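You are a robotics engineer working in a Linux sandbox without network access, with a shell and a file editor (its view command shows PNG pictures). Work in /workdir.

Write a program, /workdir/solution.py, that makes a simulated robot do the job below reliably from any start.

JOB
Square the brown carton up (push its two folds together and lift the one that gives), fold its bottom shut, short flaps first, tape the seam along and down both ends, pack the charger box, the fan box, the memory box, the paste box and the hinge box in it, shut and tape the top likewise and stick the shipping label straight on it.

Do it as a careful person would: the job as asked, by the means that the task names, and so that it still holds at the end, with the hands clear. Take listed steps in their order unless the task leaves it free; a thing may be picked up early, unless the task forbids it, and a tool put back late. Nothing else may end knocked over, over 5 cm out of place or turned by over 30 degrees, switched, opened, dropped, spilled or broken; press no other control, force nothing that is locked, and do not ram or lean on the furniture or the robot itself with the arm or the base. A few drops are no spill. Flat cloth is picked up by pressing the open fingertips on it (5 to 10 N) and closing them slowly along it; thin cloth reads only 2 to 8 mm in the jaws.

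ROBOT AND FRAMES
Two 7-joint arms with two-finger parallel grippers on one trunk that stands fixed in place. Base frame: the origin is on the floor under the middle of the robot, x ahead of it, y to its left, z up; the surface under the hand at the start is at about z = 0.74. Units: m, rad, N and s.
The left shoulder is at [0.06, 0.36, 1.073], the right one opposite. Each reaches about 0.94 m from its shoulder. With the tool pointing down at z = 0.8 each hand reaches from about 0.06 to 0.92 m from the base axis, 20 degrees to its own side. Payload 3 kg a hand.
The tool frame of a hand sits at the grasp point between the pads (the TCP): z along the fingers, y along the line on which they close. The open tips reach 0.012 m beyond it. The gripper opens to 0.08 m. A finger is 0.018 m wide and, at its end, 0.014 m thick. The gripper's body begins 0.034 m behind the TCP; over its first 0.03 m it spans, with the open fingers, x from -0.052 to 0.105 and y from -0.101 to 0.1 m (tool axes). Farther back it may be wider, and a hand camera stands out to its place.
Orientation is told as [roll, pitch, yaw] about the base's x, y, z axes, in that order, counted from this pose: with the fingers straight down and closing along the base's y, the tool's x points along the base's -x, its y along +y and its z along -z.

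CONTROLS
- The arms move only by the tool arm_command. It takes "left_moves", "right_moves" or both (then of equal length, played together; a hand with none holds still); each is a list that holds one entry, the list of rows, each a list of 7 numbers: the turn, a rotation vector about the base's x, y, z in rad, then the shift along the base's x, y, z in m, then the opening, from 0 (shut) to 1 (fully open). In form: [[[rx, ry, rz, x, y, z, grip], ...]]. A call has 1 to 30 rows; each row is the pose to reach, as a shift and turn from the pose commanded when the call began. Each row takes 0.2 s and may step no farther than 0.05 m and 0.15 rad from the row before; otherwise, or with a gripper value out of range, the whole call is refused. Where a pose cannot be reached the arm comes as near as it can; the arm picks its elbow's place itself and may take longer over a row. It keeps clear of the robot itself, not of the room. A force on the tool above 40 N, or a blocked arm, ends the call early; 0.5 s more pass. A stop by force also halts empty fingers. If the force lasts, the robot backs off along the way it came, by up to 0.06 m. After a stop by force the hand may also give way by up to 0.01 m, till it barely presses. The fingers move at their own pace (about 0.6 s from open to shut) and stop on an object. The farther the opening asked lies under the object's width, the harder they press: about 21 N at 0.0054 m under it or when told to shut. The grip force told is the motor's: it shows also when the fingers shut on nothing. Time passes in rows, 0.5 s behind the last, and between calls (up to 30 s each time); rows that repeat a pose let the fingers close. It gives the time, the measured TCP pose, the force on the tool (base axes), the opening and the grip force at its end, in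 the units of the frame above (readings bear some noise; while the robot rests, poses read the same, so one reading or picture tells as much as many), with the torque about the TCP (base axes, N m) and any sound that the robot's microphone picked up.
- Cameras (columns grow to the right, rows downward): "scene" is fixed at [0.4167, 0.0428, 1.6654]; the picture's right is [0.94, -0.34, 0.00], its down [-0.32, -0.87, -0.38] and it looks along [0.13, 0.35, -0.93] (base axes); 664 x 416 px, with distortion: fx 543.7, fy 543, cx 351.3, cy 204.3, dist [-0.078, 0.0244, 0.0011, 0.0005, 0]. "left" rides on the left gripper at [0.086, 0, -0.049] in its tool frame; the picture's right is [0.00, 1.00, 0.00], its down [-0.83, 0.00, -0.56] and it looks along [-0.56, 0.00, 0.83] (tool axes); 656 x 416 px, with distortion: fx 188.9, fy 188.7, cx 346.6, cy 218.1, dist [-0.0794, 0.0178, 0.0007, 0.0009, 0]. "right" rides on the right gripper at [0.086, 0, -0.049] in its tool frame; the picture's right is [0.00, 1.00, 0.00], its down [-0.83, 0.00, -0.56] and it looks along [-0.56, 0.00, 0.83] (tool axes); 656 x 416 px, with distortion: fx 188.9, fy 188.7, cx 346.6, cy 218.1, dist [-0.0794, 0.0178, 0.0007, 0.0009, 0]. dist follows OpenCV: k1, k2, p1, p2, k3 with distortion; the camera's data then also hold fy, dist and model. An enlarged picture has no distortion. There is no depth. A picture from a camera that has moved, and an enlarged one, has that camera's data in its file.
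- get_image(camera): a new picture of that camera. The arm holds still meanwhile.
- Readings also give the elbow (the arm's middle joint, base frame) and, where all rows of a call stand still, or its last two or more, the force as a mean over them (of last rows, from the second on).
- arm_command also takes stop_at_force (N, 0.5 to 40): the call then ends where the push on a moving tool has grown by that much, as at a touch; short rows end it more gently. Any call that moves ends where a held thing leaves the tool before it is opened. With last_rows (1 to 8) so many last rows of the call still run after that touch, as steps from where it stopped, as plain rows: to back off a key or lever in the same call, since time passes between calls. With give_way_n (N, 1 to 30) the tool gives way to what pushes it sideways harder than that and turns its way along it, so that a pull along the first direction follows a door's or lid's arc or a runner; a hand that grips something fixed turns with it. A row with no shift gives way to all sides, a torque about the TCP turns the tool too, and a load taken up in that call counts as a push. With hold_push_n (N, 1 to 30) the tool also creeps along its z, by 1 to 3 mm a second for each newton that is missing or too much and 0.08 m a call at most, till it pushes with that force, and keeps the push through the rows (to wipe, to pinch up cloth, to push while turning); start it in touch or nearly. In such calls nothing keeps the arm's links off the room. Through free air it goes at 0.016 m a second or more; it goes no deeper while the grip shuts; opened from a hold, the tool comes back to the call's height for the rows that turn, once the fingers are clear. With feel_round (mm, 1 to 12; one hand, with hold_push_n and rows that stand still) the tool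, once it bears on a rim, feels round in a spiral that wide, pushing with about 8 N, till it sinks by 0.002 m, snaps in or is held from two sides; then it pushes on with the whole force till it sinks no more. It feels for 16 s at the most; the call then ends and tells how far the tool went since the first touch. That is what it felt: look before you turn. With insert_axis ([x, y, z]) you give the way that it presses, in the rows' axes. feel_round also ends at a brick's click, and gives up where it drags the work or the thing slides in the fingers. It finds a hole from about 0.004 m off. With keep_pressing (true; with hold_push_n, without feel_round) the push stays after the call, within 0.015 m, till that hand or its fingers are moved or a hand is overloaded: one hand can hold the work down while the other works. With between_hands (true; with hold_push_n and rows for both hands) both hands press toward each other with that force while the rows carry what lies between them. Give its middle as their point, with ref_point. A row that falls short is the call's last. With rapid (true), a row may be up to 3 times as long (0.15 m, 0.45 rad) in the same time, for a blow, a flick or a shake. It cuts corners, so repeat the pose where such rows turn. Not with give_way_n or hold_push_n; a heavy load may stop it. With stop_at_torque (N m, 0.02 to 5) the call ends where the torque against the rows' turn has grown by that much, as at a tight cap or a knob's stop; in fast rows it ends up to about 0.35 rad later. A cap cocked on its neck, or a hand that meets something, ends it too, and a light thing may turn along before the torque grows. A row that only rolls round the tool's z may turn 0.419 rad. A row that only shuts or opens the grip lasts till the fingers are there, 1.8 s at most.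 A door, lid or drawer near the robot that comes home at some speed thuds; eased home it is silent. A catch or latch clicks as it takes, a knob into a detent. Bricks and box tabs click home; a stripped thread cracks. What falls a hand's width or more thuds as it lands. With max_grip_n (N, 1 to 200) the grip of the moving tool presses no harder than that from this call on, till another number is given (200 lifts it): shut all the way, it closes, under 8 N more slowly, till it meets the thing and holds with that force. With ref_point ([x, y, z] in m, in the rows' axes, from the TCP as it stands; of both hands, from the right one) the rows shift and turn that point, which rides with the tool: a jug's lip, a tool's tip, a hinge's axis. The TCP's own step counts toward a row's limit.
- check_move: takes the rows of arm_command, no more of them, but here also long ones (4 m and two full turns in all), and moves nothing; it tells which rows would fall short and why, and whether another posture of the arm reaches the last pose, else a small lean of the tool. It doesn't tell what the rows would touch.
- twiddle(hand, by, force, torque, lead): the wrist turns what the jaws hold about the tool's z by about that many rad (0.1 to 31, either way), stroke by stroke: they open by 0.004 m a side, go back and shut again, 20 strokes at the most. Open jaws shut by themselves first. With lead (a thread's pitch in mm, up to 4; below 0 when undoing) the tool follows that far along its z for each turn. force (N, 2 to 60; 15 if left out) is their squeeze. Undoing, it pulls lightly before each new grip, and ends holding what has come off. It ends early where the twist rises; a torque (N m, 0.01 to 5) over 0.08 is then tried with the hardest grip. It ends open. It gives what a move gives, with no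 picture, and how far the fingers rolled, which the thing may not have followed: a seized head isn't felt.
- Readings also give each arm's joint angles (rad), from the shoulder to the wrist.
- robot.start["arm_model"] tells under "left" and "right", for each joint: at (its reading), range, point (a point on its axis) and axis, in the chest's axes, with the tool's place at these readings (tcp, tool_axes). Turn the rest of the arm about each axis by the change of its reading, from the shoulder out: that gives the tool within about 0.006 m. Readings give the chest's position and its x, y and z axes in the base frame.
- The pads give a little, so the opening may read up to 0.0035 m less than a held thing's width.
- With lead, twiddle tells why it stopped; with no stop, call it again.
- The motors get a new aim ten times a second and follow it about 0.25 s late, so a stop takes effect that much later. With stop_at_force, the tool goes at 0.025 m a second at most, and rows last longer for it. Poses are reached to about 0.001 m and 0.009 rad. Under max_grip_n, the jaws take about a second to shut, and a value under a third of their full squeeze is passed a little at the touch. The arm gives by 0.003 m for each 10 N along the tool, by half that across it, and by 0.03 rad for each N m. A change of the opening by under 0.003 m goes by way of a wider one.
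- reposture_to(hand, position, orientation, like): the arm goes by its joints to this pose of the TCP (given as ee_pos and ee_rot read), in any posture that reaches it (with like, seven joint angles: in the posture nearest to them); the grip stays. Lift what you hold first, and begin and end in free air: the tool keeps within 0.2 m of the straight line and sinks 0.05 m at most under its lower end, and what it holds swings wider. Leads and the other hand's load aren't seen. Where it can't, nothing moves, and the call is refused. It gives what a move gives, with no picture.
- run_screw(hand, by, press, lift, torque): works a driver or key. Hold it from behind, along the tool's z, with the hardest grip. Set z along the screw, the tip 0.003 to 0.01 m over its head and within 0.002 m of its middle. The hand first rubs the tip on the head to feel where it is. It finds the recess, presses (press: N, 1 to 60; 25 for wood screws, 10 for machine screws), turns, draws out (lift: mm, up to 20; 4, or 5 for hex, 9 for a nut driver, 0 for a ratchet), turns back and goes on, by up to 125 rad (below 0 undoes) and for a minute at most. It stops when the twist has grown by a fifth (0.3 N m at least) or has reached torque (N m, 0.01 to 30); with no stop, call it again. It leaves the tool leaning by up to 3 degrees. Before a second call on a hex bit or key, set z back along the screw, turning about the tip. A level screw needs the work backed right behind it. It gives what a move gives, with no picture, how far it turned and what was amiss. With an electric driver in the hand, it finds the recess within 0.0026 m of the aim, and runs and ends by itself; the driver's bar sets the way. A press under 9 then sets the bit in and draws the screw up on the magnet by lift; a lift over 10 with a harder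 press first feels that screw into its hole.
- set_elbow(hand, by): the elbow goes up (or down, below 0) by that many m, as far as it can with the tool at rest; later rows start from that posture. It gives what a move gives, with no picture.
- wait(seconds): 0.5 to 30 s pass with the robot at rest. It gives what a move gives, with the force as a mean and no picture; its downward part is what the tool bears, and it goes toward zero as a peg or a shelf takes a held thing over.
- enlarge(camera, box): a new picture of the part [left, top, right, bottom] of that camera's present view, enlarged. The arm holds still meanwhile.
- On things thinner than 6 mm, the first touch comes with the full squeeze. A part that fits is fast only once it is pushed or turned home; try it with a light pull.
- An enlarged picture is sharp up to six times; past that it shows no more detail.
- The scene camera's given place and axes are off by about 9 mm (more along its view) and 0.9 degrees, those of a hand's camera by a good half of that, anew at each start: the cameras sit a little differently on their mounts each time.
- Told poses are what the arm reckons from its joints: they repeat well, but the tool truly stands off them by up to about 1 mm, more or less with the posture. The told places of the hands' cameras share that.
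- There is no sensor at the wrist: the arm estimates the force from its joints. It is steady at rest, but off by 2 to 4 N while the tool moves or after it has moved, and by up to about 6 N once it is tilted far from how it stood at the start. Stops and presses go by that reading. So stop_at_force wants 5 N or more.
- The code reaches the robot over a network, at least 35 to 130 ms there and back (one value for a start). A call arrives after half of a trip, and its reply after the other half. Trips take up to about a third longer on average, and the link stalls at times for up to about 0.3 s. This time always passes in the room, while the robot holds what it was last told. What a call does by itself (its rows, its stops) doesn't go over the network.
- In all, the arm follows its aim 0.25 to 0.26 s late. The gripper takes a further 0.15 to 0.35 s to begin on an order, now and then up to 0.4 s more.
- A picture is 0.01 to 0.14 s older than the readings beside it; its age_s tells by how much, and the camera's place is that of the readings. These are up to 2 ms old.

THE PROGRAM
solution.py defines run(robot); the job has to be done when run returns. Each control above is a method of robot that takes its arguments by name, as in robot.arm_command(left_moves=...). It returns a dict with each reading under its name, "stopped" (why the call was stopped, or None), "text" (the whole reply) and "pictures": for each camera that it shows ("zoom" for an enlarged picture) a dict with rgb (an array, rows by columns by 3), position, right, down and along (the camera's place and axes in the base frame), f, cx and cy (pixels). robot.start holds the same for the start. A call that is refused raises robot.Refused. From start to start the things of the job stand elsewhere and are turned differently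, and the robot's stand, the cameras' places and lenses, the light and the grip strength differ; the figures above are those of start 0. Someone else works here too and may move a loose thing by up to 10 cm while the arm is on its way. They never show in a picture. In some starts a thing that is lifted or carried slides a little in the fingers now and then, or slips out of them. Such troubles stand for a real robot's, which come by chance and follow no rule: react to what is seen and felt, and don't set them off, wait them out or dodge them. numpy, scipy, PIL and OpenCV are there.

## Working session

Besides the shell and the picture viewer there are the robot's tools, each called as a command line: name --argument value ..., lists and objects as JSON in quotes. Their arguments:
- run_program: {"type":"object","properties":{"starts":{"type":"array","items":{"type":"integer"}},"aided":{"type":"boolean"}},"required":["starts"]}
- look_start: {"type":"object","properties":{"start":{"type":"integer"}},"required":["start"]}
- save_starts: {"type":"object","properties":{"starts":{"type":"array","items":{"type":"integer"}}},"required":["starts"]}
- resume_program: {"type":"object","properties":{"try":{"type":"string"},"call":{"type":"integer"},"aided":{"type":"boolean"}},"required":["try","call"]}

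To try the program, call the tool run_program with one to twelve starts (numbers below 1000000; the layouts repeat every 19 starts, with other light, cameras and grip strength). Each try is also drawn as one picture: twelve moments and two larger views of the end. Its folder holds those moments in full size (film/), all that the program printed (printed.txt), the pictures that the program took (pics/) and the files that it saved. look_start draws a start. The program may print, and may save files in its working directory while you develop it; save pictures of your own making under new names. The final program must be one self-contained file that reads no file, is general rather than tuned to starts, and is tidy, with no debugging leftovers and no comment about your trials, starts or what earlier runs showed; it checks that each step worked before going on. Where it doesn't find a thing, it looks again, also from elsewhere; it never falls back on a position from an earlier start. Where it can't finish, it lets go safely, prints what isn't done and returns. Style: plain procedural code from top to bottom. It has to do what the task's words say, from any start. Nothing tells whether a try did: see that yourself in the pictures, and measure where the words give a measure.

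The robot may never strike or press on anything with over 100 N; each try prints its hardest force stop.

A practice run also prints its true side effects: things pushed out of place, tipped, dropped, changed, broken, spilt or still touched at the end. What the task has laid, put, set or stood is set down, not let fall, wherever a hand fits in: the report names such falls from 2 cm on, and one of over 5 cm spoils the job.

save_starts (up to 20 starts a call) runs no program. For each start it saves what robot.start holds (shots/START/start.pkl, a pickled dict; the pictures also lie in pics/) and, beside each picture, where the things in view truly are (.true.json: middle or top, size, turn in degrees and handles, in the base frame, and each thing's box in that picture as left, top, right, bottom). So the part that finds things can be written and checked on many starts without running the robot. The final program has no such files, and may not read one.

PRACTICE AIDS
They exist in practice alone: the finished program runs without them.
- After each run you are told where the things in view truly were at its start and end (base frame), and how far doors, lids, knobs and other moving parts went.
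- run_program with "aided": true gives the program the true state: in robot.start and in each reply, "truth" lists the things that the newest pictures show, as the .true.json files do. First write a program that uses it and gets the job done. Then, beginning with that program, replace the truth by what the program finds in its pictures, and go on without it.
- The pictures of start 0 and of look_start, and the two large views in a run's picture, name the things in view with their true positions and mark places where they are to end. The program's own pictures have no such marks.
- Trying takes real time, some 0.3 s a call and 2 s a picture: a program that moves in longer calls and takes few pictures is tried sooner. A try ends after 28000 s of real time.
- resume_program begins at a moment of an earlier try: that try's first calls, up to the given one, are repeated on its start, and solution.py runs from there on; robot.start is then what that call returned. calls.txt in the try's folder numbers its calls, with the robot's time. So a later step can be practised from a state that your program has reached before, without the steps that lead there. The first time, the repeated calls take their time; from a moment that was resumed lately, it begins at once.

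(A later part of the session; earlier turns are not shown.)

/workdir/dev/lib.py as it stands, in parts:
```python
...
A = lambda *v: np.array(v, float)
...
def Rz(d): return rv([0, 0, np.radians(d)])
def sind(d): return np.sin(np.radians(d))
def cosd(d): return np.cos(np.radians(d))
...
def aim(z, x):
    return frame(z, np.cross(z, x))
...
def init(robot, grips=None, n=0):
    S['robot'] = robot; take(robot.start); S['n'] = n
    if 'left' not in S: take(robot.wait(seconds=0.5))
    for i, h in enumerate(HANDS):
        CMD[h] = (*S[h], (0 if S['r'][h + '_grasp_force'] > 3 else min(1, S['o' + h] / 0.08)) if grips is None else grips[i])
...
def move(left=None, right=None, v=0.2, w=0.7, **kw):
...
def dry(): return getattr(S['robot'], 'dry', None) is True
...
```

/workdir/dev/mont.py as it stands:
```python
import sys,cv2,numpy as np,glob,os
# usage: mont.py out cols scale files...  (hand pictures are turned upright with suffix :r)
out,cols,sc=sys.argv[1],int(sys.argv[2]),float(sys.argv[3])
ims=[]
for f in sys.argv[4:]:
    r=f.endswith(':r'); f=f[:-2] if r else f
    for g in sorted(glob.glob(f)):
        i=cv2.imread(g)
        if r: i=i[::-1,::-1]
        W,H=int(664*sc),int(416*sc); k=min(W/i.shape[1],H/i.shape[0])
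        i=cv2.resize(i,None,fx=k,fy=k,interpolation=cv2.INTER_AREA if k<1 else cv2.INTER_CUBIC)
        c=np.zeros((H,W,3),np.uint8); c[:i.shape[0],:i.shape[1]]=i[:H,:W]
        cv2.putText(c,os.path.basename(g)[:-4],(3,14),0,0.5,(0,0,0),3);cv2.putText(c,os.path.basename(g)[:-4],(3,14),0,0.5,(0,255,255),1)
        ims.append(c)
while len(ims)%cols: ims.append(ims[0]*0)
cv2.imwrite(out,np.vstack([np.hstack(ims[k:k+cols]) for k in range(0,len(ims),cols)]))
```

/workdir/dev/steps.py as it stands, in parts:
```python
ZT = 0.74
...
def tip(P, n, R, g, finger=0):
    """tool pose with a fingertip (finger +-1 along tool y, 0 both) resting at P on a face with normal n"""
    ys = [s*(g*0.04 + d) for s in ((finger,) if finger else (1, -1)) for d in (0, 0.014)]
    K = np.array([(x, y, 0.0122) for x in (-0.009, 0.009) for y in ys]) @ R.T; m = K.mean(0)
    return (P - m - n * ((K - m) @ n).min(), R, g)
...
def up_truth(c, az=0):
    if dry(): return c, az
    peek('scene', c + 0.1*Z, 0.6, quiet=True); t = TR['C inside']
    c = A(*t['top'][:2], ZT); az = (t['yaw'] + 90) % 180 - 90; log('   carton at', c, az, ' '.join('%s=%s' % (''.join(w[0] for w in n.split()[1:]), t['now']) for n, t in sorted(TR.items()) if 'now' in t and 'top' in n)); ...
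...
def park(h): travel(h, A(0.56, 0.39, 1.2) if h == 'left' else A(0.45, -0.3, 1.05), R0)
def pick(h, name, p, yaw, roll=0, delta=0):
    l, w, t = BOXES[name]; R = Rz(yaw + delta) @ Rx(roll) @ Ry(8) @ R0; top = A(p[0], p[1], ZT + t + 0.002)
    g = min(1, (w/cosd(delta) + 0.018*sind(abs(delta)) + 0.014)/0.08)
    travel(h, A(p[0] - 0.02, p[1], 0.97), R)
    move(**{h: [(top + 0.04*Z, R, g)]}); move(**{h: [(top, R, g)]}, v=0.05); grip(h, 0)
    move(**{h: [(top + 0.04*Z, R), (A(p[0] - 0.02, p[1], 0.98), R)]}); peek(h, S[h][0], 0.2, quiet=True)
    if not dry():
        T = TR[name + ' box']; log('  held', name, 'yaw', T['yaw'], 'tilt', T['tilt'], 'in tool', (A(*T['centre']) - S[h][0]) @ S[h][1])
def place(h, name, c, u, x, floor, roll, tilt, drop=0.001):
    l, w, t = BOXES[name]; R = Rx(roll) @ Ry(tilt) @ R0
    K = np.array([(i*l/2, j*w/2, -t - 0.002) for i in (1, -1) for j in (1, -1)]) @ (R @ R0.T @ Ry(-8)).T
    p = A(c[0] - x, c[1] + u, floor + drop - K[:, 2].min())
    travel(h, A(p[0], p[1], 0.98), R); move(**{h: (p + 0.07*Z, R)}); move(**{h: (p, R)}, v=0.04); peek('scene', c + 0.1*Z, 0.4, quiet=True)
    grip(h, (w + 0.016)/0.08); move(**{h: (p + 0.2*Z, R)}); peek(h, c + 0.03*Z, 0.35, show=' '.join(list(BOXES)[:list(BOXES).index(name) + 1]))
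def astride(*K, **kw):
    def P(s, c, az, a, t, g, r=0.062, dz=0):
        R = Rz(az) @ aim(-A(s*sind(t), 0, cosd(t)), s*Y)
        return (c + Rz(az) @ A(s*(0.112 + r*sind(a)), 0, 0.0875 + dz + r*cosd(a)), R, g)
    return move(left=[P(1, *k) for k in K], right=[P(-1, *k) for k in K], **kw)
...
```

```bash
cd /workdir && cat dev/steps.py; cat dev/exp.py; cat dev/tail.py; cat dev/mk.sh dev/d.sh dev/last.sh
```

```text
ZT = 0.74
def flat_truth():
    T = {t['name']: t for t in S['robot'].start['truth']}['brown carton inside']
    yaw = T['yaw'] + 90; G = Rz(yaw)
    return A(*T['top'][:2], ZT) + G @ A(0.04, -0.075, 0), yaw
def drag(c, yaw, c2):
    def P(c, yaw, s, z): return (c + Rz(yaw) @ A(0, s, z), Rz(yaw) @ R0, 0)
    move(left=P(c, yaw, 0.14, 0.12), right=P(c, yaw, -0.11, 0.12))
    move(left=P(c, yaw, 0.14, 0.03), right=P(c, yaw, -0.11, 0.03), v=0.12)
    move(left=P(c, yaw, 0.14, 0.017), right=P(c, yaw, -0.11, 0.020), v=0.02)
    move(left=[P(c+(c2-c)*k, yaw*(1-k), 0.14, 0.017) for k in (.25,.5,.75,1)], right=[P(c+(c2-c)*k, yaw*(1-k), -0.11, 0.020) for k in (.25,.5,.75,1)], v=0.06)
    move(left=rel('left', 0.12*Z), right=rel('right', 0.12*Z))

def square(c, goal, over):
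    e = A(0.009, 0, 0.0122); off = -0.026
    def hand(s, P, lean, D=np.eye(3)):
        R = D @ Rx(-s*lean) @ aim(-Z, -s*Y); return (P - R @ e, R, 0.05)
    x = c[0] + off; yl = c[1] + 0.185; yr = c[1] - 0.185
    L = lambda y, z: hand(1, A(x, y, z), 8)
    Rr = lambda y, z: hand(-1, A(x, y, z), 10)
    move(left=L(yl+0.006,0.86), right=Rr(yr-0.006,0.86))
    move(left=L(yl+0.006,0.75), right=Rr(yr-0.006,0.75), v=0.1)
    move(left=L(yl+0.006,0.7405), right=Rr(yr-0.006,0.741), v=0.015)
    zl = (S['left'][0] + S['left'][1] @ e)[2] + 0.0005; zr = (S['right'][0] + S['right'][1] @ e)[2] + 0.0056; log('zl', zl, 'zr', zr)
    move(left=L(yl+0.006,zl), right=Rr(yr-0.006,zr), v=0.03)
    sq = 0.004
    move(left=L(yl-sq,zl), right=Rr(yr+sq,zr), v=0.02)
    move(right=[Rr(yl - 0.22 - 0.15*cosd(a) + sq, zr + 0.15*(sind(a) - sind(2))) for a in (3,4,5,6,8,10,12,15,18,21,24)])
    diag = lambda a: np.sqrt(.22**2 + .15**2 + 2*.22*.15*cosd(a))
    def both(m, a, tilt, ll, lr, up):
        D = Ry(up) @ Rx(-tilt); h = diag(a)/2 - np.interp(a, [24, 90, 130], [sq, 0.002, 0])
        return [hand(s, m + D @ A(off, s*h, 0), l, Ry(up)) for s, l in ((1, ll), (-1, lr))]
    def sweep(k0, k1, n):
        K = [A(*k0) + (A(*k1) - A(*k0)) * i / n for i in range(1, n + 1)]
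        P = [both(k[:3], *k[3:]) for k in K]; move(left=[p[0] for p in P], right=[p[1] for p in P])
        peek('scene', c+0.12*Z, 0.7)
    t0 = np.degrees(np.arctan2(.15*sind(24), .22+.15*cosd(24)))
    K = [(c[0], yl - (.22+.15*cosd(24))/2, zl + .075*sind(24), 24, t0, 8, 10, 0),
         (c[0], goal[1]-0.02, 0.88, 30, 9, 18, 18, 0),
         (goal[0], goal[1]-0.03, 0.94, 75, -5, 62, 62, 0),
         (goal[0], goal[1]-0.02, 0.94, 80, -5, 64, 64, 90),
         (goal[0], goal[1], 0.867, over, -12, 66, 66, 90),
         (goal[0], goal[1], 0.863, over-15, -12, 66, 66, 90),
         (goal[0], goal[1], 0.863, 75, -12, 66, 66, 90)]
    for k0, k1, n in zip(K, K[1:], (12, 20, 25, 20, 10, 20)): sweep(k0, k1, n)

def stand_truth(c, az):
    if dry(): return c, az
    TR.clear(); peek('scene', c + 0.13*Z, 0.6)
    t = TR['C']; az = (t['yaw'] + 90) % 180 - 90; n = Rz(az) @ Y
    other = [v['centre'] for k, v in TR.items() if 'back' in k or 'left' in k or 'right' in k]
    s = np.sign((np.mean(other, 0) - t['centre']) @ n)
    c = A(*t['centre']) + s * n * 0.0768; c[2] = ZT
    log('   carton at', c, az); return c, az
def recentre(c, az, c2, top):
    def P(c, az, s, z, g): return (c + Rz(az) @ A(s*0.07, s*0.0768, top - ZT + z), Rz(az) @ Ry(s*12) @ R0, g)
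    def B(*K, **kw): return move(left=[P(k[0], k[1], 1, *k[2:]) for k in K], right=[P(k[0], k[1], -1, *k[2:]) for k in K], **kw)
    B((c, az, 0.04, .5), (c, az, -0.018, .5))
    B((c, az, -0.018, 0), (c, az, -0.018, 0))
    B((c, az, -0.008, 0), *[(c + (c2-c)*k, az*(1-k), -0.008, 0) for k in np.arange(1, 9)/8], (c2, 0, -0.017, 0))
    B((c2, 0, -0.017, .4), (c2, 0, -0.017, .4))
    B((c2, 0, 0.05, .4))

def tip(P, n, R, g, finger=0):
    """tool pose with a fingertip (finger +-1 along tool y, 0 both) resting at P on a face with normal n"""
    ys = [s*(g*0.04 + d) for s in ((finger,) if finger else (1, -1)) for d in (0, 0.014)]
    K = np.array([(x, y, 0.0122) for x in (-0.009, 0.009) for y in ys]) @ R.T; m = K.mean(0)
    return (P - m - n * ((K - m) @ n).min(), R, g)
def short_flaps(c, zh, amax=158, skip=False):
    def P(s, a, dz=0):
        t = np.interp(a, [90, 150], [20, 14]); r = np.interp(a, [60, 130], [0.047, 0.035])
        R = aim(A(-s*sind(t), 0, -cosd(t)), s*Y); d = A(-s*sind(a), 0, cosd(a)); n = A(s*cosd(a), 0, sind(a))
        return tip(A(c[0] + s*0.11, c[1], zh + dz) + r*d + 0.0035*n, n, R, 1, np.sign(-s*R[0, 1]))
    def B(*K, **kw): return move(left=[P(1, *k) for k in K], right=[P(-1, *k) for k in K], **kw)
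    if not skip: B((-20, 0.09), (-20,), *[(a,) for a in np.linspace(-10, amax, 15)]); peek('scene', c+0.15*Z, 0.6)
    wait(20)
    B((130,), (90,), (60, .08)); peek('scene', c+0.15*Z, 0.6)
def long_flaps(c, zh):
    def P(s, a, dz=0):
        t = np.interp(a, [0, 60], [25, 45]); r = np.interp(a, [45, 75], [0.06, 0.04])
        R = aim(A(0, -s*sind(t), -cosd(t)), s*Y); d = A(0, -s*sind(a), cosd(a)); n = A(0, s*cosd(a), sind(a))
        return tip(A(c[0], c[1] + s*0.075, zh + dz) + r*d + 0.0035*n, n, R, 0.4)
    def B(*K, **kw): return move(left=[P(1, *k) for k in K], right=[P(-1, *k) for k in K], **kw)
    B((-20, 0.08), (-20,), *[(a,) for a in range(-10, 31, 5)]); peek('scene', c+0.15*Z, 0.5)
    B((35,), (40,)); B(*[(a,) for a in range(45, 91, 5)]); peek('scene', c+0.15*Z, 0.5)
    B((94,), (98,)); peek('scene', c+0.15*Z, 0.5); wait(10); B((70,), (45,), (30, .05)); peek('scene', c+0.15*Z, 0.5)
def hold_pose(c, top, x, dz, y=0, t=15, g=0.55):
    return tip(A(c[0] + x, c[1] + y, top + dz), Z, Ry(-t) @ R0, g)
def take_gun(gc, yaw):
    move(right=(gc + A(-0.02, -0.02, 0.25), Rz(yaw) @ R0, 0.55)); pic('right', show='gun')
    if not dry(): gc, yaw = A(*TR['red tape gun']['centre']), TR['red tape gun']['yaw']
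    G = Rz(yaw); p = gc + G @ gp
    move(right=(p + 0.04*Z, G @ R0)); move(right=(p, G @ R0), v=0.05); grip('right', 0)
    move(right=(p + 0.3*Z, G @ R0))
def roller():
    p, R = S['right']; return p + R @ R0.T @ (A(0.1415, -0.0505, 0) - gp)
def rolled(P, a, e, F):
    """gun pose with the roller pressed by F on point P of a face whose normal is a degrees up from +x"""
    n = A(cosd(a), 0, sind(a)); P = P + 0.0115*n; k = np.cross(Y, P - gun(P, e)[0])
    return gun(P - F*(0.0004*n + 0.03*k*(k @ n)), e)
def flip(c, c2, top=0.9088):
    def P(s, m, turn, t, out):
        D = Ry(turn); R = D @ aim(A(0, -s*cosd(t), -sind(t)), -Z)
        return tip(m + s*(0.0785 + out)*Y, s*Y, R, 1)
    def B(*K, **kw): return move(left=[P(1, *k) for k in K], right=[P(-1, *k) for k in K], **kw)
    a = A(c[0], c[1], top - 0.06); b = A(c2[0], c2[1], ZT + 0.06); m = A(c[0], c[1] - 0.02, 0.94); sq = -0.0035
    B((a + 0.12*Z, 0, 40, 0.07), (a + 0.02*Z, 0, 18, 0.02), (a, 0, 18, 0.012)); peek('scene', a, 0.7)
    B((a, 0, 18, sq), v=0.02)
    B((a + 0.04*Z, 0, 12, sq), (m, 0, 6, sq), (m, 0, 0, sq), (m, 90, 0, sq)); peek('scene', a, 0.7)
    B((m, 180, 0, sq), *[(m + (b + 0.01*Z - m)*k, 180, -28*k, sq) for k in (.25, .5, .75, 1)]); peek('scene', a, 0.7)
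    B((b, 180, -28, sq), v=0.02); B((b, 180, -28, 0.008), v=0.02)
    B((b + 0.04*Z, 180, -28, 0.03), (b + 0.2*Z, 180, -60, 0.05)); peek('scene', a, 0.7, show='gun feeder')
def up_truth(c, az=0):
    if dry(): return c, az
    peek('scene', c + 0.1*Z, 0.6, quiet=True); t = TR['C inside']
    c = A(*t['top'][:2], ZT); az = (t['yaw'] + 90) % 180 - 90; log('   carton at', c, az, ' '.join('%s=%s' % (''.join(w[0] for w in n.split()[1:]), t['now']) for n, t in sorted(TR.items()) if 'now' in t and 'top' in n)); return c, az
def splay(c, amax, skip=False):
    def P(s, a, dz=0):
        R = aim(A(0, -s*sind(20), -cosd(20)), s*Y); d = A(0, s*sind(a), cosd(a)); n = A(0, -s*cosd(a), sind(a))
        return tip(A(c[0], c[1] + s*0.0768, 0.831 + dz) + 0.06*d + 0.002*n, n, R, 0.4)
    def B(*K, **kw): return move(left=[P(1, *k) for k in K], right=[P(-1, *k) for k in K], **kw)
    if not skip: straighten('left'); move(left=[(c + A(0, 0.17, 0.27), R) for R in (R0, aim(-Z, Y))], right=[(c + A(0, -0.17, 0.27), R) for R in (R0, aim(-Z, -Y))]); straighten('left')
    a0 = 15 if skip else -8; B((a0, 0.05), (a0,), *[(a,) for a in np.linspace(a0 + 8, amax, 8)]); up_truth(c)
    B((amax/2,), (10, 0.06)); up_truth(c)
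BOXES = {'memory': (.08, .042, .018), 'paste': (.07, .026, .024), 'charger': (.09, .048, .03), 'fan': (.055, .055, .022), 'hinge': (.075, .034, .024)}
def park(h): travel(h, A(0.56, 0.39, 1.2) if h == 'left' else A(0.45, -0.3, 1.05), R0)
def pick(h, name, p, yaw, roll=0, delta=0):
    l, w, t = BOXES[name]; R = Rz(yaw + delta) @ Rx(roll) @ Ry(8) @ R0; top = A(p[0], p[1], ZT + t + 0.002)
    g = min(1, (w/cosd(delta) + 0.018*sind(abs(delta)) + 0.014)/0.08)
    travel(h, A(p[0] - 0.02, p[1], 0.97), R)
    move(**{h: [(top + 0.04*Z, R, g)]}); move(**{h: [(top, R, g)]}, v=0.05); grip(h, 0)
    move(**{h: [(top + 0.04*Z, R), (A(p[0] - 0.02, p[1], 0.98), R)]}); peek(h, S[h][0], 0.2, quiet=True)
    if not dry():
        T = TR[name + ' box']; log('  held', name, 'yaw', T['yaw'], 'tilt', T['tilt'], 'in tool', (A(*T['centre']) - S[h][0]) @ S[h][1])
def place(h, name, c, u, x, floor, roll, tilt, drop=0.001):
    l, w, t = BOXES[name]; R = Rx(roll) @ Ry(tilt) @ R0
    K = np.array([(i*l/2, j*w/2, -t - 0.002) for i in (1, -1) for j in (1, -1)]) @ (R @ R0.T @ Ry(-8)).T
    p = A(c[0] - x, c[1] + u, floor + drop - K[:, 2].min())
    travel(h, A(p[0], p[1], 0.98), R); move(**{h: (p + 0.07*Z, R)}); move(**{h: (p, R)}, v=0.04); peek('scene', c + 0.1*Z, 0.4, quiet=True)
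    grip(h, (w + 0.016)/0.08); move(**{h: (p + 0.2*Z, R)}); peek(h, c + 0.03*Z, 0.35, show=' '.join(list(BOXES)[:list(BOXES).index(name) + 1]))
def astride(*K, **kw):
    def P(s, c, az, a, t, g, r=0.062, dz=0):
        R = Rz(az) @ aim(-A(s*sind(t), 0, cosd(t)), s*Y)
        return (c + Rz(az) @ A(s*(0.112 + r*sind(a)), 0, 0.0875 + dz + r*cosd(a)), R, g)
    return move(left=[P(1, *k) for k in K], right=[P(-1, *k) for k in K], **kw)
def turn(c, az, c2, az2):
    astride(*[(c, az, 25, 25, 0)]*3)
    astride((c, az, 25, 25, 0, 0.062, 0.003), *[(c + (c2 - c)*k, az + (az2 - az)*k, 25, 25, 0, 0.062, 0.003) for k in 0.5 - 0.5*np.cos(np.linspace(0, np.pi, 28))], (c2, az2, 25, 25, 0))
def run(robot):
    init(robot, (.4, .4), 128)
    c = A(0.439, 0.099, ZT); c2 = A(0.44, 0.12, ZT)
    travel('right', c + A(-0.15, 0, 0.25), aim(A(sind(25), 0, -cosd(25)), -Y)); travel('left', c + A(0.15, 0, 0.25), aim(-A(sind(25), 0, cosd(25)), Y))
    astride((c, 0, 10, 25, .6, .062, .05), (c, 0, 10, 25, .6), (c, 0, 25, 25, .3))
    turn(c, 0, c2, 90); up_truth(c2)
    astride((c2, 90, 25, 25, .4), *[(c2, 90, a, 30, .4, r) for a, r in ((45, .064), (60, .07), (75, .077), (90, .082))]); up_truth(c2)
    astride((c2, 90, 70, 30, .4, .075), (c2, 90, 46, 30, .4, .07), (c2, 90, 42, 30, .4, .11), (c2, 90, 42, 10, .4, .11, .08)); c, az = up_truth(c2)
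    if dry(): robot.boxes = {'far': (c + A(.12, -.11, 0.14), c + A(.127, .11, .15)), 'near': (c + A(-.127, -.11, 0.14), c + A(-.12, .11, .15)), 'lflap': (c + A(-.075, .16, .135), c + A(.075, .167, .143)), 'rflap': (c + A(-.075, -.167, .135), c + A(.075, -.16, .143))}
    park('right')
    pick('left', 'memory', (0.667, 0.14), -83, delta=20); place('left', 'memory', c, 0.048, 0.005, 0.747, 24, 20)
    pick('left', 'paste', (0.739, 0.104), -70, delta=45); place('left', 'paste', c, -0.032, 0.005, 0.746, -24, 20)
    pick('left', 'charger', (0.714, 0.407), -72); place('left', 'charger', c, 0.005, 0.005, 0.7435, 0, 20, drop=0.003)
    pick('left', 'fan', (0.739, 0.224), -8); place('left', 'fan', c, 0.004, 0, 0.7735, 0, 8)
    park('left')
    pick('right', 'hinge', (0.735, -0.013), 29); place('right', 'hinge', c, 0.003, 0, 0.7955, 0, 8)
    park('right'); up_truth(c)

_run = run
def run(robot):
    try: _run(robot)
    except RuntimeError as e: log('ABORT', e)
#!/bin/bash
cd /workdir; cat dev/lib.py dev/steps.py dev/exp.py dev/tail.py > solution.py; python3 -m py_compile solution.py
#!/bin/bash
# build and dry-run: d.sh RUN CALL [verbose]
cd /workdir; dev/mk.sh; cd /tmp; python3 - "$@" <<'P'
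import sys; sys.path[:0]=['/workdir','/workdir/dev']; sys.dont_write_bytecode=True
import dry, solution, pickle
a=sys.argv[1:]
if a[0].isdigit(): s=pickle.load(open('/workdir/shots/%s/start.pkl'%a[0],'rb')); q=s['left_joint angles'],s['right_joint angles']
else: q=dry.lastq(a[0],int(a[1]))
f=dry.Fake(*q,verbose=len(a)>2); solution.run(f); print('dry ok',f.n,'calls',round(f.t),'s')
P
#!/bin/bash
# show log of newest run and montage of its own pictures: last.sh [cols] [scale]
cd /workdir; R=$(ls -d runs/* | tail -1); echo $R
if [ -z "$Q" ]; then sed 's/ q \[[^]]*\]//' $R/log.txt; else cat $R/log.txt; fi | grep -v inside | cut -c1-${W:-190}
python3 dev/mont.py v/a.png ${1:-3} ${2:-0.8} $(ls $R/pics/*.png | grep -v /000_ | tail -${N:-18}); date
```

```bash
cd /workdir && dev/d.sh 022_start13 128 2>&1 | tail -20; cat dev/dry.py; cat dev/kin.py; cat dev/geo.py; cat dev/exp_tape019.py
```

```text
#2 run:287 repost arms 0.072 elbow/flange
#6 astride:280  l feeder -0.000 hand
#10 pick:266  l far 0.006 hand
#11 pick:266  l far 0.012 hand
#13 pick:267  l far 0.006 hand
#31 pick:266  l feeder -0.011 hand
#32 pick:266  l feeder -0.011 hand
dry ok 60 calls 123 s
"""kinematic dry run: Fake(q_left,q_right,off) stands in for robot; prints calls with small joint margins or clearances"""
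import sys,re,inspect; sys.path.insert(0,'/workdir/dev')
import numpy as np
from kin import *
from kin import _M
R0=np.diag([-1.,1,-1])
def boxd(P,lo,hi): return np.linalg.norm(np.maximum(np.maximum(np.array(lo)-P,P-np.array(hi)),0),axis=1)
class Fake:
    class Refused(Exception): pass
    dry=True
    def __init__(s,ql,qr,off=(0,0),verbose=False,lim=0.12,clr=0.015):
        s.q={'left':np.array(ql,float),'right':np.array(qr,float)}; s.cmd={h:fk(h,s.q[h])[:2] for h in s.q}; s.g={h:1. for h in s.q}
        s.t=0; s.n=0; s.off=np.r_[off,0]; s.verbose=verbose; s.lim=lim; s.clr=clr; s.skip=set(); s.boxes={}; s.start=s.reply(); s.start['arm_model']=_M
    def reply(s):
        r={'stopped':None,'time_s':s.t,'text':'','pictures':{}}
        for h in s.q:
            p,R=s.cmd[h]; r.update({h+'_ee_pos':list(p),h+'_ee_rot':list(Rot.from_matrix(R@R0.T).as_euler('xyz')),h+'_joint angles':list(s.q[h]),h+'_force':[0,0,0],h+'_ft_torque':[0,0,0],h+'_opening':s.g[h]*.08,h+'_grasp_force':0})
        return r
    def check(s,W):
        B={h:balls(h,s.q[h]) for h in s.q}; P={h:np.array([b[1] for b in B[h]]) for h in B}; r={h:np.array([b[2] for b in B[h]]) for h in B}
        def put(k,v,n):
            if k not in W or v<W[k][0]: W[k]=(v,n)
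        for h in B:
            lo,hi=MM[h]['range'].T; m=np.minimum(s.q[h]-lo,hi-s.q[h]); put(h[0]+' joint',m.min(),'q%d'%(m.argmin()+1))
            Q=P[h]-s.off; L=Q.copy(); L[:,0]-=np.clip(Q[:,2]-.74,0,.27)*.45
            for k,d in (('wall',0.528-Q[:,1]),('table',boxd(Q,(.35,-1,0),(1.05,.54,.74))),('leaflet',boxd(L,(.8,-.07,.74),(.9,.35,1.005))),('feeder',boxd(Q,(.37,.335,.74),(.65,.53,.815))),
                        ('gun',np.minimum(boxd(Q,(.53,-.21,.74),(.71,-.09,.798)),boxd(Q,(.4,-.22,.74),(.53,-.17,.785)))),('equip',boxd(Q,(.65,-.8,.74),(1.05,-.3,.86))),('items',boxd(Q,(.6,-.08,.74),(.8,.5,.77)))):
                if k not in s.skip: d=d-r[h]; put(h[0]+' '+k,d.min(),B[h][d.argmin()][0])
            for k,(lo,hi) in s.boxes.items(): d=boxd(P[h],lo,hi)-r[h]; put(h[0]+' '+k,d.min(),B[h][d.argmin()][0])
            own=[i for i,b in enumerate(B[h]) if b[0] in('hand','cam')]; oth=[i for i,b in enumerate(B[h]) if b[0] in('upper','fore')]
            D=np.linalg.norm(P[h][own][:,None]-P[h][oth],axis=2)-r[h][own][:,None]-r[h][oth]; put(h[0]+' self',D.min(),'')
        D=np.linalg.norm(P['left'][:,None]-P['right'],axis=2)-r['left'][:,None]-r['right']; i,j=np.unravel_index(D.argmin(),D.shape); put('arms',D.min(),B['left'][i][0]+'/'+B['right'][j][0])
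    def report(s,W,what=''):
        bad=['%s %.3f %s'%(k,v,n) for k,(v,n) in W.items() if v<(s.lim if 'joint' in k else 0.08 if k=='arms' else s.clr)]
        st=[f for f in inspect.stack() if 'solution' in f.filename and f.function not in('move','B','<lambda>','grip','repost','run','both','travel','straighten')] or [f for f in inspect.stack() if f.function=='run']
        if bad or s.verbose: print('#%d %s:%d'%(s.n,st[0].function,st[0].lineno) if st else s.n,what,'; '.join(bad),*((np.round(s.q['left'],1),np.round(s.q['right'],1)) if s.verbose else ()))
    def arm_command(s,left_moves=None,right_moves=None,**kw):
        s.n+=1; M={h:np.array(m[0]) for h,m in (('left',left_moves),('right',right_moves)) if m}; base=dict(s.cmd); W={}; msg=''
        for h,m in M.items():
            d=np.diff(np.vstack([np.zeros(6),m[:,:6]]),axis=0); Rs=Rot.from_rotvec(np.vstack([np.zeros(3),m[:,:3]]))
            if len(m)>30 or np.linalg.norm(d[:,3:],axis=1).max()>.05 or (Rs[1:]*Rs[:-1].inv()).magnitude().max()>.15 or m[:,6].min()<0 or m[:,6].max()>1: raise s.Refused('rows')
        for i in range(len(next(iter(M.values())))):
            for h,m in M.items():
                p=base[h][0]+m[i,3:6]; R=Rot.from_rotvec(m[i,:3]).as_matrix()@base[h][1]; s.g[h]=m[i,6]
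                s.q[h],e,_=ik(h,p,R,s.q[h],it=4,bias=0); s.cmd[h]=(p,R)
                if e>0.004: msg='SHORT %s row %d by %.3f'%(h,i+1,e)
            s.check(W); s.t+=.2
        s.t+=.7; s.report(W,msg); return s.reply()
    def reposture_to(s,hand,position,orientation,like=None):
        s.n+=1; R=Rot.from_euler('xyz',orientation).as_matrix()@R0; p=np.array(position); q0=s.q[hand]
        q,e,_=ik(hand,p,R,q0 if like is None else like,it=60,bias=0); W={}
        for k in np.linspace(0,1,12): s.q[hand]=q0+(q-q0)*k; s.check(W)
        s.cmd[hand]=(p,R); s.t+=3; s.report(W,'repost'+(' FAILS' if e>.003 else '')); return s.reply()
    def wait(s,seconds): s.n+=1; s.t+=seconds; return s.reply()
def lastq(run,call):
    q={}
    for l in open('/workdir/runs/%s/log.txt'%run):
        m=re.match(r'#(\d+) (?:t\d+|repost) (\w).* q \[([^\]]*)\]',l)
        if m and int(m[1])<=call: q[m[2]]=np.array(m[3].split(),float)
    return q['l'],q['r']
import numpy as np, pickle
from scipy.spatial.transform import Rotation as Rot
_M = pickle.load(open('/workdir/shots/1/start.pkl','rb'))['arm_model']
def _rot(a,t):
    K=np.array([[0,-a[2],a[1]],[a[2],0,-a[0]],[-a[1],a[0],0]]); return np.eye(3)+np.sin(t)*K+(1-np.cos(t))*K@K
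MM={h:{k:np.array(v,float) for k,v in m.items()} for h,m in _M.items()}
for m in MM.values(): m['axis']/=np.linalg.norm(m['axis'],axis=1)[:,None]
CH=np.array([0,0,1.073])
def fk(h,q):
    m=MM[h]; R=np.eye(3); t=CH.copy(); P=[];AX=[]
    for i in range(7):
        P.append(R@m['point'][i]+t); AX.append(R@m['axis'][i])
        r=_rot(m['axis'][i],q[i]-m['at'][i]); t=t+R@(m['point'][i]-r@m['point'][i]); R=R@r
    return R@m['tcp']+t, R@m['tool_axes'].T, np.array(P), np.array(AX)
def ik(h,p,R,q,it=60,bias=0.05):
    m=MM[h]; lo,hi=m['range'].T; q=np.array(q,float)
    for k in range(it):
        t,Q,P,AX=fk(h,q); e=np.r_[p-t,0.3*Rot.from_matrix(R@Q.T).as_rotvec()]
        J=np.vstack([np.cross(AX,t-P).T,0.3*AX.T]); Ji=J.T@np.linalg.inv(J@J.T+1e-4*np.eye(6))
        g=np.exp(-(q-lo)/0.3)-np.exp(-(hi-q)/0.3)
        dq=Ji@e+(np.eye(7)-Ji@J)@g*(bias*4 if k<it-8 else 0); dq*=min(1,0.3/max(1e-9,abs(dq).max())); q=np.clip(q+dq,lo,hi)
    return q,np.linalg.norm(e),min((q-lo).min(),(hi-q).min())
def allik(h,p,R,n=25,seed=0):
    rng=np.random.default_rng(seed); lo,hi=MM[h]['range'].T; out=[]
    for i in range(n):
        q0=rng.uniform(lo,hi); q0[:4]=MM[h]['at'][:4]+rng.normal(0,.4,4)
        q,e,mg=ik(h,np.array(p,float),R,q0)
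        if e<1e-3 and not any(abs(q-o[0]).max()<0.6 for o in out): out.append((q,mg,fk(h,q)[2][3]))
    return sorted(out,key=lambda o:-o[1])
def _meet(p,a,q,b):
    t=np.linalg.lstsq(np.c_[a,-b],q-p,rcond=None)[0]; return p+a*t[0], q+b*t[1]
def balls(h,q,side=-1):
    """rough ball model: list of (name, centre, radius)"""
    t,R,P,AX=fk(h,q)
    w,_=_meet(P[4],AX[4],P[5],AX[5]); _,f7=_meet(P[5],AX[5],P[6],AX[6]); el,f4=_meet(P[3],AX[3],P[4],AX[4]); sh,_=_meet(P[0],AX[0],P[1],AX[1])
    u=(w-f4)/np.linalg.norm(w-f4); s=AX[5]*(-1 if h=='left' else 1); z=R[:,2]; B=[]
    def cap(n,a,b,r,k=5): B.extend((n,a+(b-a)*i/(k-1),r) for i in range(k))
    cap('upper',sh,el,0.06); cap('elbow',el-AX[3]*.055,el+AX[3]*.055,0.058,3)
    cap('fore',f4,w-u*0.2,0.056); cap('fore',w-u*0.2+s*0.06,w+s*0.09,0.033,6); cap('wrist',w+s*0.0,w+s*0.08,0.055,3)
    cap('wrist',w,f7,0.046,3); cap('flange',f7-z*0.04,f7+z*0.075,0.045)
    for d in (0.06,0.085): cap('hand',t-z*d-R[:,1]*0.075,t-z*d+R[:,1]*0.075,0.027,7)
    cap('cam',t-z*0.058+R[:,0]*0.09,t-z*0.1+R[:,0]*0.04,0.022,3)
    cap('cam',t-z*0.048-R[:,0]*0.038,t-z*0.065-R[:,0]*0.038,0.015,2)
    return B
import numpy as np, cv2, json
def load(f):
    c=json.load(open(f[:-4]+'.json')); c={k:(np.array(v) if isinstance(v,list) else v) for k,v in c.items()}
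    c['rgb']=cv2.imread(f)[:,:,::-1].copy(); return c
def proj(c,P):
    P=np.asarray(P,float); d=P-c['position']; z=d@c['along']; x=d@c['right']/z; y=d@c['down']/z
    if 'dist' in c:
        k1,k2,p1,p2,k3=c['dist']; r2=x*x+y*y; s=1+k1*r2+k2*r2*r2+k3*r2**3
        x,y=x*s+2*p1*x*y+p2*(r2+2*x*x),y*s+p1*(r2+2*y*y)+2*p2*x*y
    return np.stack([c['f']*x+c['cx'],c.get('fy',c['f'])*y+c['cy']],-1)
def ray(c,uv):
    K=np.array([[c['f'],0,c['cx']],[0,c.get('fy',c['f']),c['cy']],[0,0,1.]])
    n=cv2.undistortPointsIter(np.array(uv,float).reshape(-1,1,2),K,np.array(c.get('dist',np.zeros(5)),float),None,None,(3,50,1e-9)).reshape(-1,2)
    return n[:,:1]*c['right']+n[:,1:]*c['down']+c['along']
def atz(c,uv,z):
    d=ray(c,uv); return c['position']+d*((z-c['position'][2])/d[:,2:])
def ortho(c,o,ex,ey,xr,yr,res,grid=0.01):
    xs=np.arange(xr[0],xr[1],res); ys=np.arange(yr[1],yr[0],-res)
    P=np.array(o)+xs[None,:,None]*np.array(ex)+ys[:,None,None]*np.array(ey)
    uv=proj(c,P).astype(np.float32); im=cv2.remap(c['rgb'],uv[...,0],uv[...,1],cv2.INTER_LINEAR)[:,:,::-1].copy()
    if grid:
        ov=im.copy()
        for x in np.arange(np.ceil(xr[0]/grid)*grid,xr[1],grid):
            u=int(round((x-xr[0])/res)); cv2.line(ov,(u,0),(u,9999),(255,255,0),1); cv2.putText(im,'%d'%round(x*1000),(u+1,10),0,.35,(0,255,255),1)
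        for y in np.arange(np.ceil(yr[0]/grid)*grid,yr[1],grid):
            u=int(round((yr[1]-y)/res)); cv2.line(ov,(0,u),(9999,u),(255,255,0),1); cv2.putText(im,'%d'%round(y*1000),(1,u-1),0,.35,(0,255,255),1)
        im=cv2.addWeighted(im,.8,ov,.2,0)
    return im
def run(robot):
    init(robot, (.55, 0), 72)
    c = A(0.497, 0.062, ZT); top = 0.9088; far = A(c[0]+0.1135, c[1], top); near = A(c[0]-0.1135, c[1], top)
    def step(*K, v=0.04):
        r = move(right=[rolled(*k) for k in K], v=v); log('   roller', roller() - A(c[0], c[1], top), 'T', r['right_ft_torque']); return r
    for F in (4.5, 6, 7.5, 9):
        if 'heard' in step((far - 0.05*Z, 0, 88, F), (far - 0.043*Z, 0, 88, F)): break
    step((far - 0.006*Z, 0, 88, F))
    step(*[(far - A(.003, 0, .003), a, 88 - a/12, F) for a in (30, 60)], (far - 0.006*X, 90, 80, 9), (far - 0.05*X, 90, 80, 11))
    peek('scene', c + 0.17*Z, 0.4, show='gun')
    CMD['left'] = hold_pose(c, top, -0.08, -0.0053, t=25)
    move(left=[rel('left', 0.03*Z), (c + A(-0.05, 0.2, 0.24), R0)]); peek('scene', c + 0.17*Z, 0.4)
    step(*[(far - 0.05*X + k*(near + 0.056*X - far), 90, 80 - 42*k, 10 - 2*k) for k in np.arange(1, 7)/6]); peek('scene', c + 0.17*Z, 0.4, show='gun')
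    move(left=[(c + A(0.06, 0.2, 0.24), R0), hold_pose(c, top, 0.07, 0.02, t=-10, g=.75)]); move(left=hold_pose(c, top, 0.07, -0.005, t=-10, g=.75), v=0.03)
    step(*[(near - A(-.003, 0, .003), a, 36, F) for a in (120, 150)], (near - 0.006*Z, 180, 35, F), (near - 0.055*Z, 180, 35, F)); peek('scene', c + 0.17*Z, 0.4, show='gun')
    for e in (42, 48, 54, 60):
        r = step((near - 0.055*Z, 180, e, F)); peek('scene', near, 0.25, quiet=True)
        if r.get('heard', 'rip') != 'rip': break
    step((near - A(0.02, 0, 0.06), 180, e, 0)); peek('scene', near, 0.25, show='gun'); pic('left')
```

resume_program --try "022_start13" --call 128 --aided true

```text
start 13: the program ran to its end; ended at 253 s after 8 calls; force stops 1, the hardest at 40 N; side effects: px carton left top is still touched; px carton right top is still touched; picture: runs/026_start13/film.png
truly, at the start (base frame, m): brown carton middle [0.477, 0.163, 0.742], turned -69.0 degrees; charger box middle [0.714, 0.407, 0.755], turned -72.0 degrees; brown carton inside top [0.44, 0.149, 0.818], turned -69.0 degrees; fan box middle [0.739, 0.224, 0.751], turned -98.0 degrees; memory box middle [0.667, 0.14, 0.749], turned -83.0 degrees; paste box middle [0.739, 0.104, 0.752], turned -70.0 degrees; hinge box middle [0.735, -0.013, 0.752], turned 29.0 degrees; shipping label middle [0.48, 0.459, 0.815], turned -92.0 degrees; label feeder middle [0.506, 0.458, 0.777], turned -92.0 degrees; brown carton left top flap middle [0.538, 0.225, 0.748], turned to 0.0 degrees (shut 90.0, open 0.0); brown carton left wall middle [0.464, 0.196, 0.748], turned to 2.0 degrees (shut 90.0, open 0.0); brown carton back top flap middle [0.609, 0.054, 0.751], turned to 0.0 degrees (shut 90.0, open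 0.0); brown carton front top flap middle [0.555, 0.194, 0.742], turned to 0.0 degrees (shut 90.0, open 0.0); brown carton left bottom flap middle [0.389, 0.167, 0.748], turned to 0.0 degrees (shut 90.0, open 0.0); brown carton back wall middle [0.531, 0.024, 0.751], turned to 178.0 degrees (shut 90.0, open 0.0); red tape gun middle [0.552, -0.161, 0.769], turned 10.0 degrees
truly, at the end (base frame, m): brown carton middle [0.362, 0.12, 0.787], turned 90.0 degrees; charger box middle [0.714, 0.407, 0.755], turned -72.0 degrees; brown carton inside top [0.439, 0.119, 0.748], turned 90.0 degrees; fan box middle [0.739, 0.224, 0.751], turned -98.0 degrees; memory box middle [0.667, 0.14, 0.749], turned -83.0 degrees; paste box middle [0.739, 0.104, 0.752], turned -70.0 degrees; hinge box middle [0.735, -0.013, 0.752], turned 29.0 degrees; shipping label middle [0.48, 0.459, 0.815], turned -92.0 degrees; brown carton right top flap middle [0.438, 0.272, 0.829], turned to -90.8 degrees (shut 90.0, open 0.0); brown carton left top flap middle [0.44, -0.028, 0.828], turned to -91.6 degrees (shut 90.0, open 0.0); brown carton right wall middle [0.44, 0.234, 0.787], turned to 87.5 degrees (shut 90.0, open 0.0); brown carton left wall middle [0.438, 0.01, 0.787], turned to 87.5 degrees (shut 90.0, open 0.0); brown carton right bottom flap middle [0.441, 0.196, 0.746], turned to 89.9 degrees (shut 90.0, open 0.0); brown carton left bottom flap middle [0.437, 0.049, 0.746], turned to 89.9 degrees (shut 90.0, open 0.0); red tape gun middle [0.553, -0.16, 0.769], turned 10.0 degrees; label feeder middle [0.506, 0.458, 0.777], turned -92.0 degrees
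truly, parts that move: brown carton left top flap turns from 90 (shut) to 0 (open) degrees: 0 at the start, -91.7 to 0 on the way, -91.6 at the end; brown carton left wall turns from 90 (shut) to 0 (open) degrees: 2 at the start, 2 to 87.5 on the way, 87.5 at the end; brown carton back top flap turns from 90 (shut) to 0 (open) degrees: 0 at the start, -40.4 to 0 on the way, -40.3 at the end; brown carton front top flap turns from 90 (shut) to 0 (open) degrees: 0 at the start, -40.9 to 0 on the way, -40.8 at the end; brown carton left bottom flap turns from 90 (shut) to 0 (open) degrees: 0 at the start, 0 to 90 on the way, 89.9 at the end; brown carton back wall turns from 90 (shut) to 0 (open) degrees: 178 at the start, 92.6 to 178 on the way, 92.6 at the end; brown carton right top flap turns from 90 (shut) to 0 (open) degrees: -0 at the start, -90.8 to -0 on the way, -90.8 at the end; brown carton right wall turns from 90 (shut) to 0 (open) degrees: 87.4 at the start, 87.4 to 87.5 on the way, 87.5 at the end
```

```bash
cd /workdir && Q=1 W=230 dev/last.sh 2 0.8
```

```text
runs/026_start13
#129 repost right [0.2885 0.0987 0.9902] q [ 0.89 -0.05  0.3   2.4  -0.62  0.72  0.08] 
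#130 repost left [0.5891 0.0983 0.9899] q [ 0.22  0.46  0.22  1.62  0.08  1.47 -1.16] 
#131 t241 l p [0.5761 0.0997 0.8837] err [-1.1  0.7  0. ] 0.3 F [-4.4, -1.8, 2.1] o 0.0242 q [ 0.22  0.56  0.22  1.75  0.07  1.24 -1.17] 
#131 t241 r p [0.3018 0.0992 0.884 ] err [1.  0.2 0.3] 0.2 F [2.9, 3.2, 1.1] o 0.0244 q [ 0.88  0.21  0.25  2.38 -0.93  0.56  0.35] 
#132 t243 l p [0.5765 0.0984 0.8841] err [-0.7 -0.6  0.4] 0.8 F [-4.1, -3.8, 2.0] o 0.0031 q [ 0.22  0.56  0.22  1.74  0.06  1.25 -1.16] 
#132 t243 r p [0.3017 0.0998 0.8841] err [0.9 0.8 0.4] 0.9 F [2.6, 3.5, 1.3] o 0.0031 q [ 0.88  0.21  0.25  2.38 -0.93  0.56  0.34] 
#133 t250 l p [0.4406 0.2591 0.884 ] err [0.6 0.9 0.3] 1.1 F [5.0, -0.9, 0.4] o 0.0031 q [ 0.05 -0.07  0.13  2.73  0.9   0.57 -0.58] 
#133 t250 r p [ 0.4387 -0.0162  0.8847] err [-1.3  2.   1. ] 1.0 F [-3.4, 5.3, 3.3] o 0.0031 q [-0.71  0.72  1.23  2.46 -0.88  0.34 -1.97] 
   carton at [0.44  0.119 0.74 ] 89.0 btf=-40.3 ftf=-40.8 ltf=-25.2 rtf=-25.0
#136 t253 l p [0.4405 0.3133 0.833 ] err [ 0.5 -0.7  5.5] 0.2 F [0.4, -3.1, 3.2] o 0.0322 q [-0.03  0.11  0.04  2.68  1.03  0.62 -0.92] stopped in row 5 (left hand): the force on the tool passed its limit at 40 N (the readings are
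#136 t253 r p [ 0.4409 -0.0729  0.8313] err [0.9 1.1 3.8] 0.5 F [-0.6, -0.9, 3.1] o 0.0321 q [-0.75  0.79  1.02  2.53 -1.02  0.14 -2.04] stopped in row 5 (left hand): the force on the tool passed its limit at 40 N (the readings ar
ABORT move failed
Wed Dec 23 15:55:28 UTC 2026
```

View /workdir/runs/026_start13/film.png

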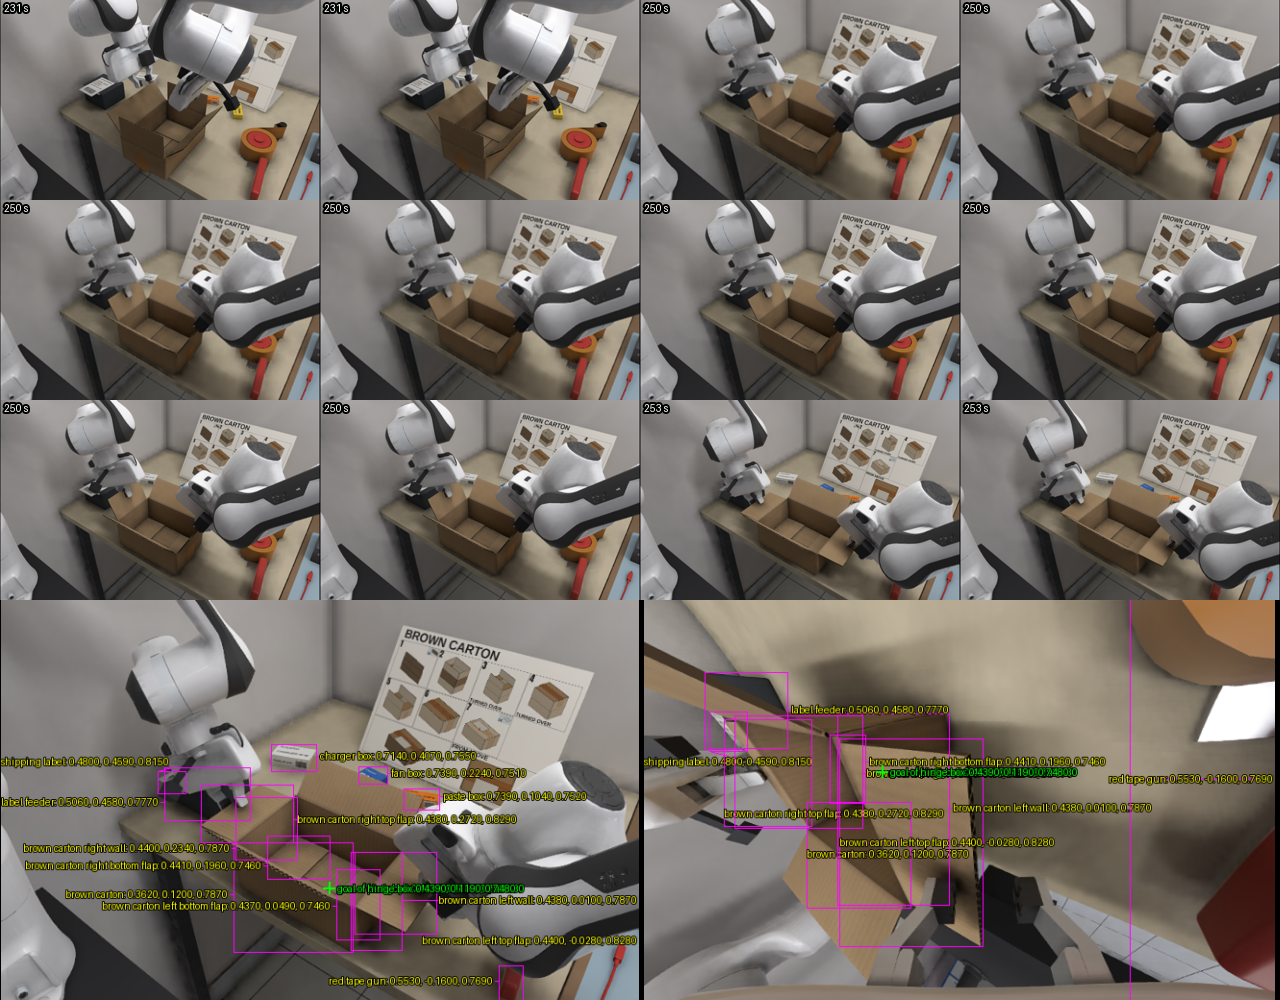

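```bash
cd /workdir
cat >> dev/steps.py <<'E'
def splay_short(c, az, amax):
    def P(s, a, dz=0):
        t = np.interp(a, [25, 80], [25, 0]); R = Rz(az) @ aim(-A(s*sind(t), 0, cosd(t)), s*Y)
        d = Rz(az) @ A(s*sind(a), 0, cosd(a)); n = Rz(az) @ A(-s*cosd(a), 0, sind(a))
        return tip(c + Rz(az) @ A(s*0.112, 0, 0.0875 + dz) + 0.058*d + 0.002*n, n, R, 0.5, np.sign(-s*(Rz(az) @ X) @ R[:, 1]))
    def B(*K, **kw): return move(left=[P(1, *k) for k in K], right=[P(-1, *k) for k in K], **kw)
    B(*[(a,) for a in np.linspace(25, amax, 6)]); B((70,), (70, 0.08))
E
cat > dev/exp.py <<'E'
def run(robot):
    init(robot, (0, 0), 133)
    c2 = A(0.44, 0.12, ZT)
    astride(*[(c2, 90, 25, 25, .5)]*2); splay_short(c2, 90, 90); c, az = up_truth(c2)
    if dry(): robot.boxes = {'far': (c + A(.12, -.11, 0.14), c + A(.127, .11, .15)), 'near': (c + A(-.127, -.11, 0.14), c + A(-.12, .11, .15)), 'lflap': (c + A(-.075, .16, .135), c + A(.075, .167, .143)), 'rflap': (c + A(-.075, -.167, .135), c + A(.075, -.16, .143))}
    park('right')
    pick('left', 'memory', (0.667, 0.14), -83, delta=20); place('left', 'memory', c, 0.048, 0.005, 0.747, 24, 20)
    pick('left', 'paste', (0.739, 0.104), -70, delta=45); place('left', 'paste', c, -0.032, 0.005, 0.746, -24, 20)
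    pick('left', 'charger', (0.714, 0.407), -72); place('left', 'charger', c, 0.005, 0.005, 0.7435, 0, 20, drop=0.003)
    pick('left', 'fan', (0.739, 0.224), -8); place('left', 'fan', c, 0.004, 0, 0.7735, 0, 8)
    park('left')
    pick('right', 'hinge', (0.735, -0.013), 29); place('right', 'hinge', c, 0.003, 0, 0.7955, 0, 8)
    park('right'); up_truth(c)
E
dev/d.sh 026_start13 133
```

```text
#6 pick:266  l far 0.006 hand
#7 pick:266  l far 0.012 hand
#9 pick:267  l far 0.006 hand
#27 pick:266  l feeder -0.011 hand
#28 pick:266  l feeder -0.011 hand
dry ok 56 calls 108 s
```

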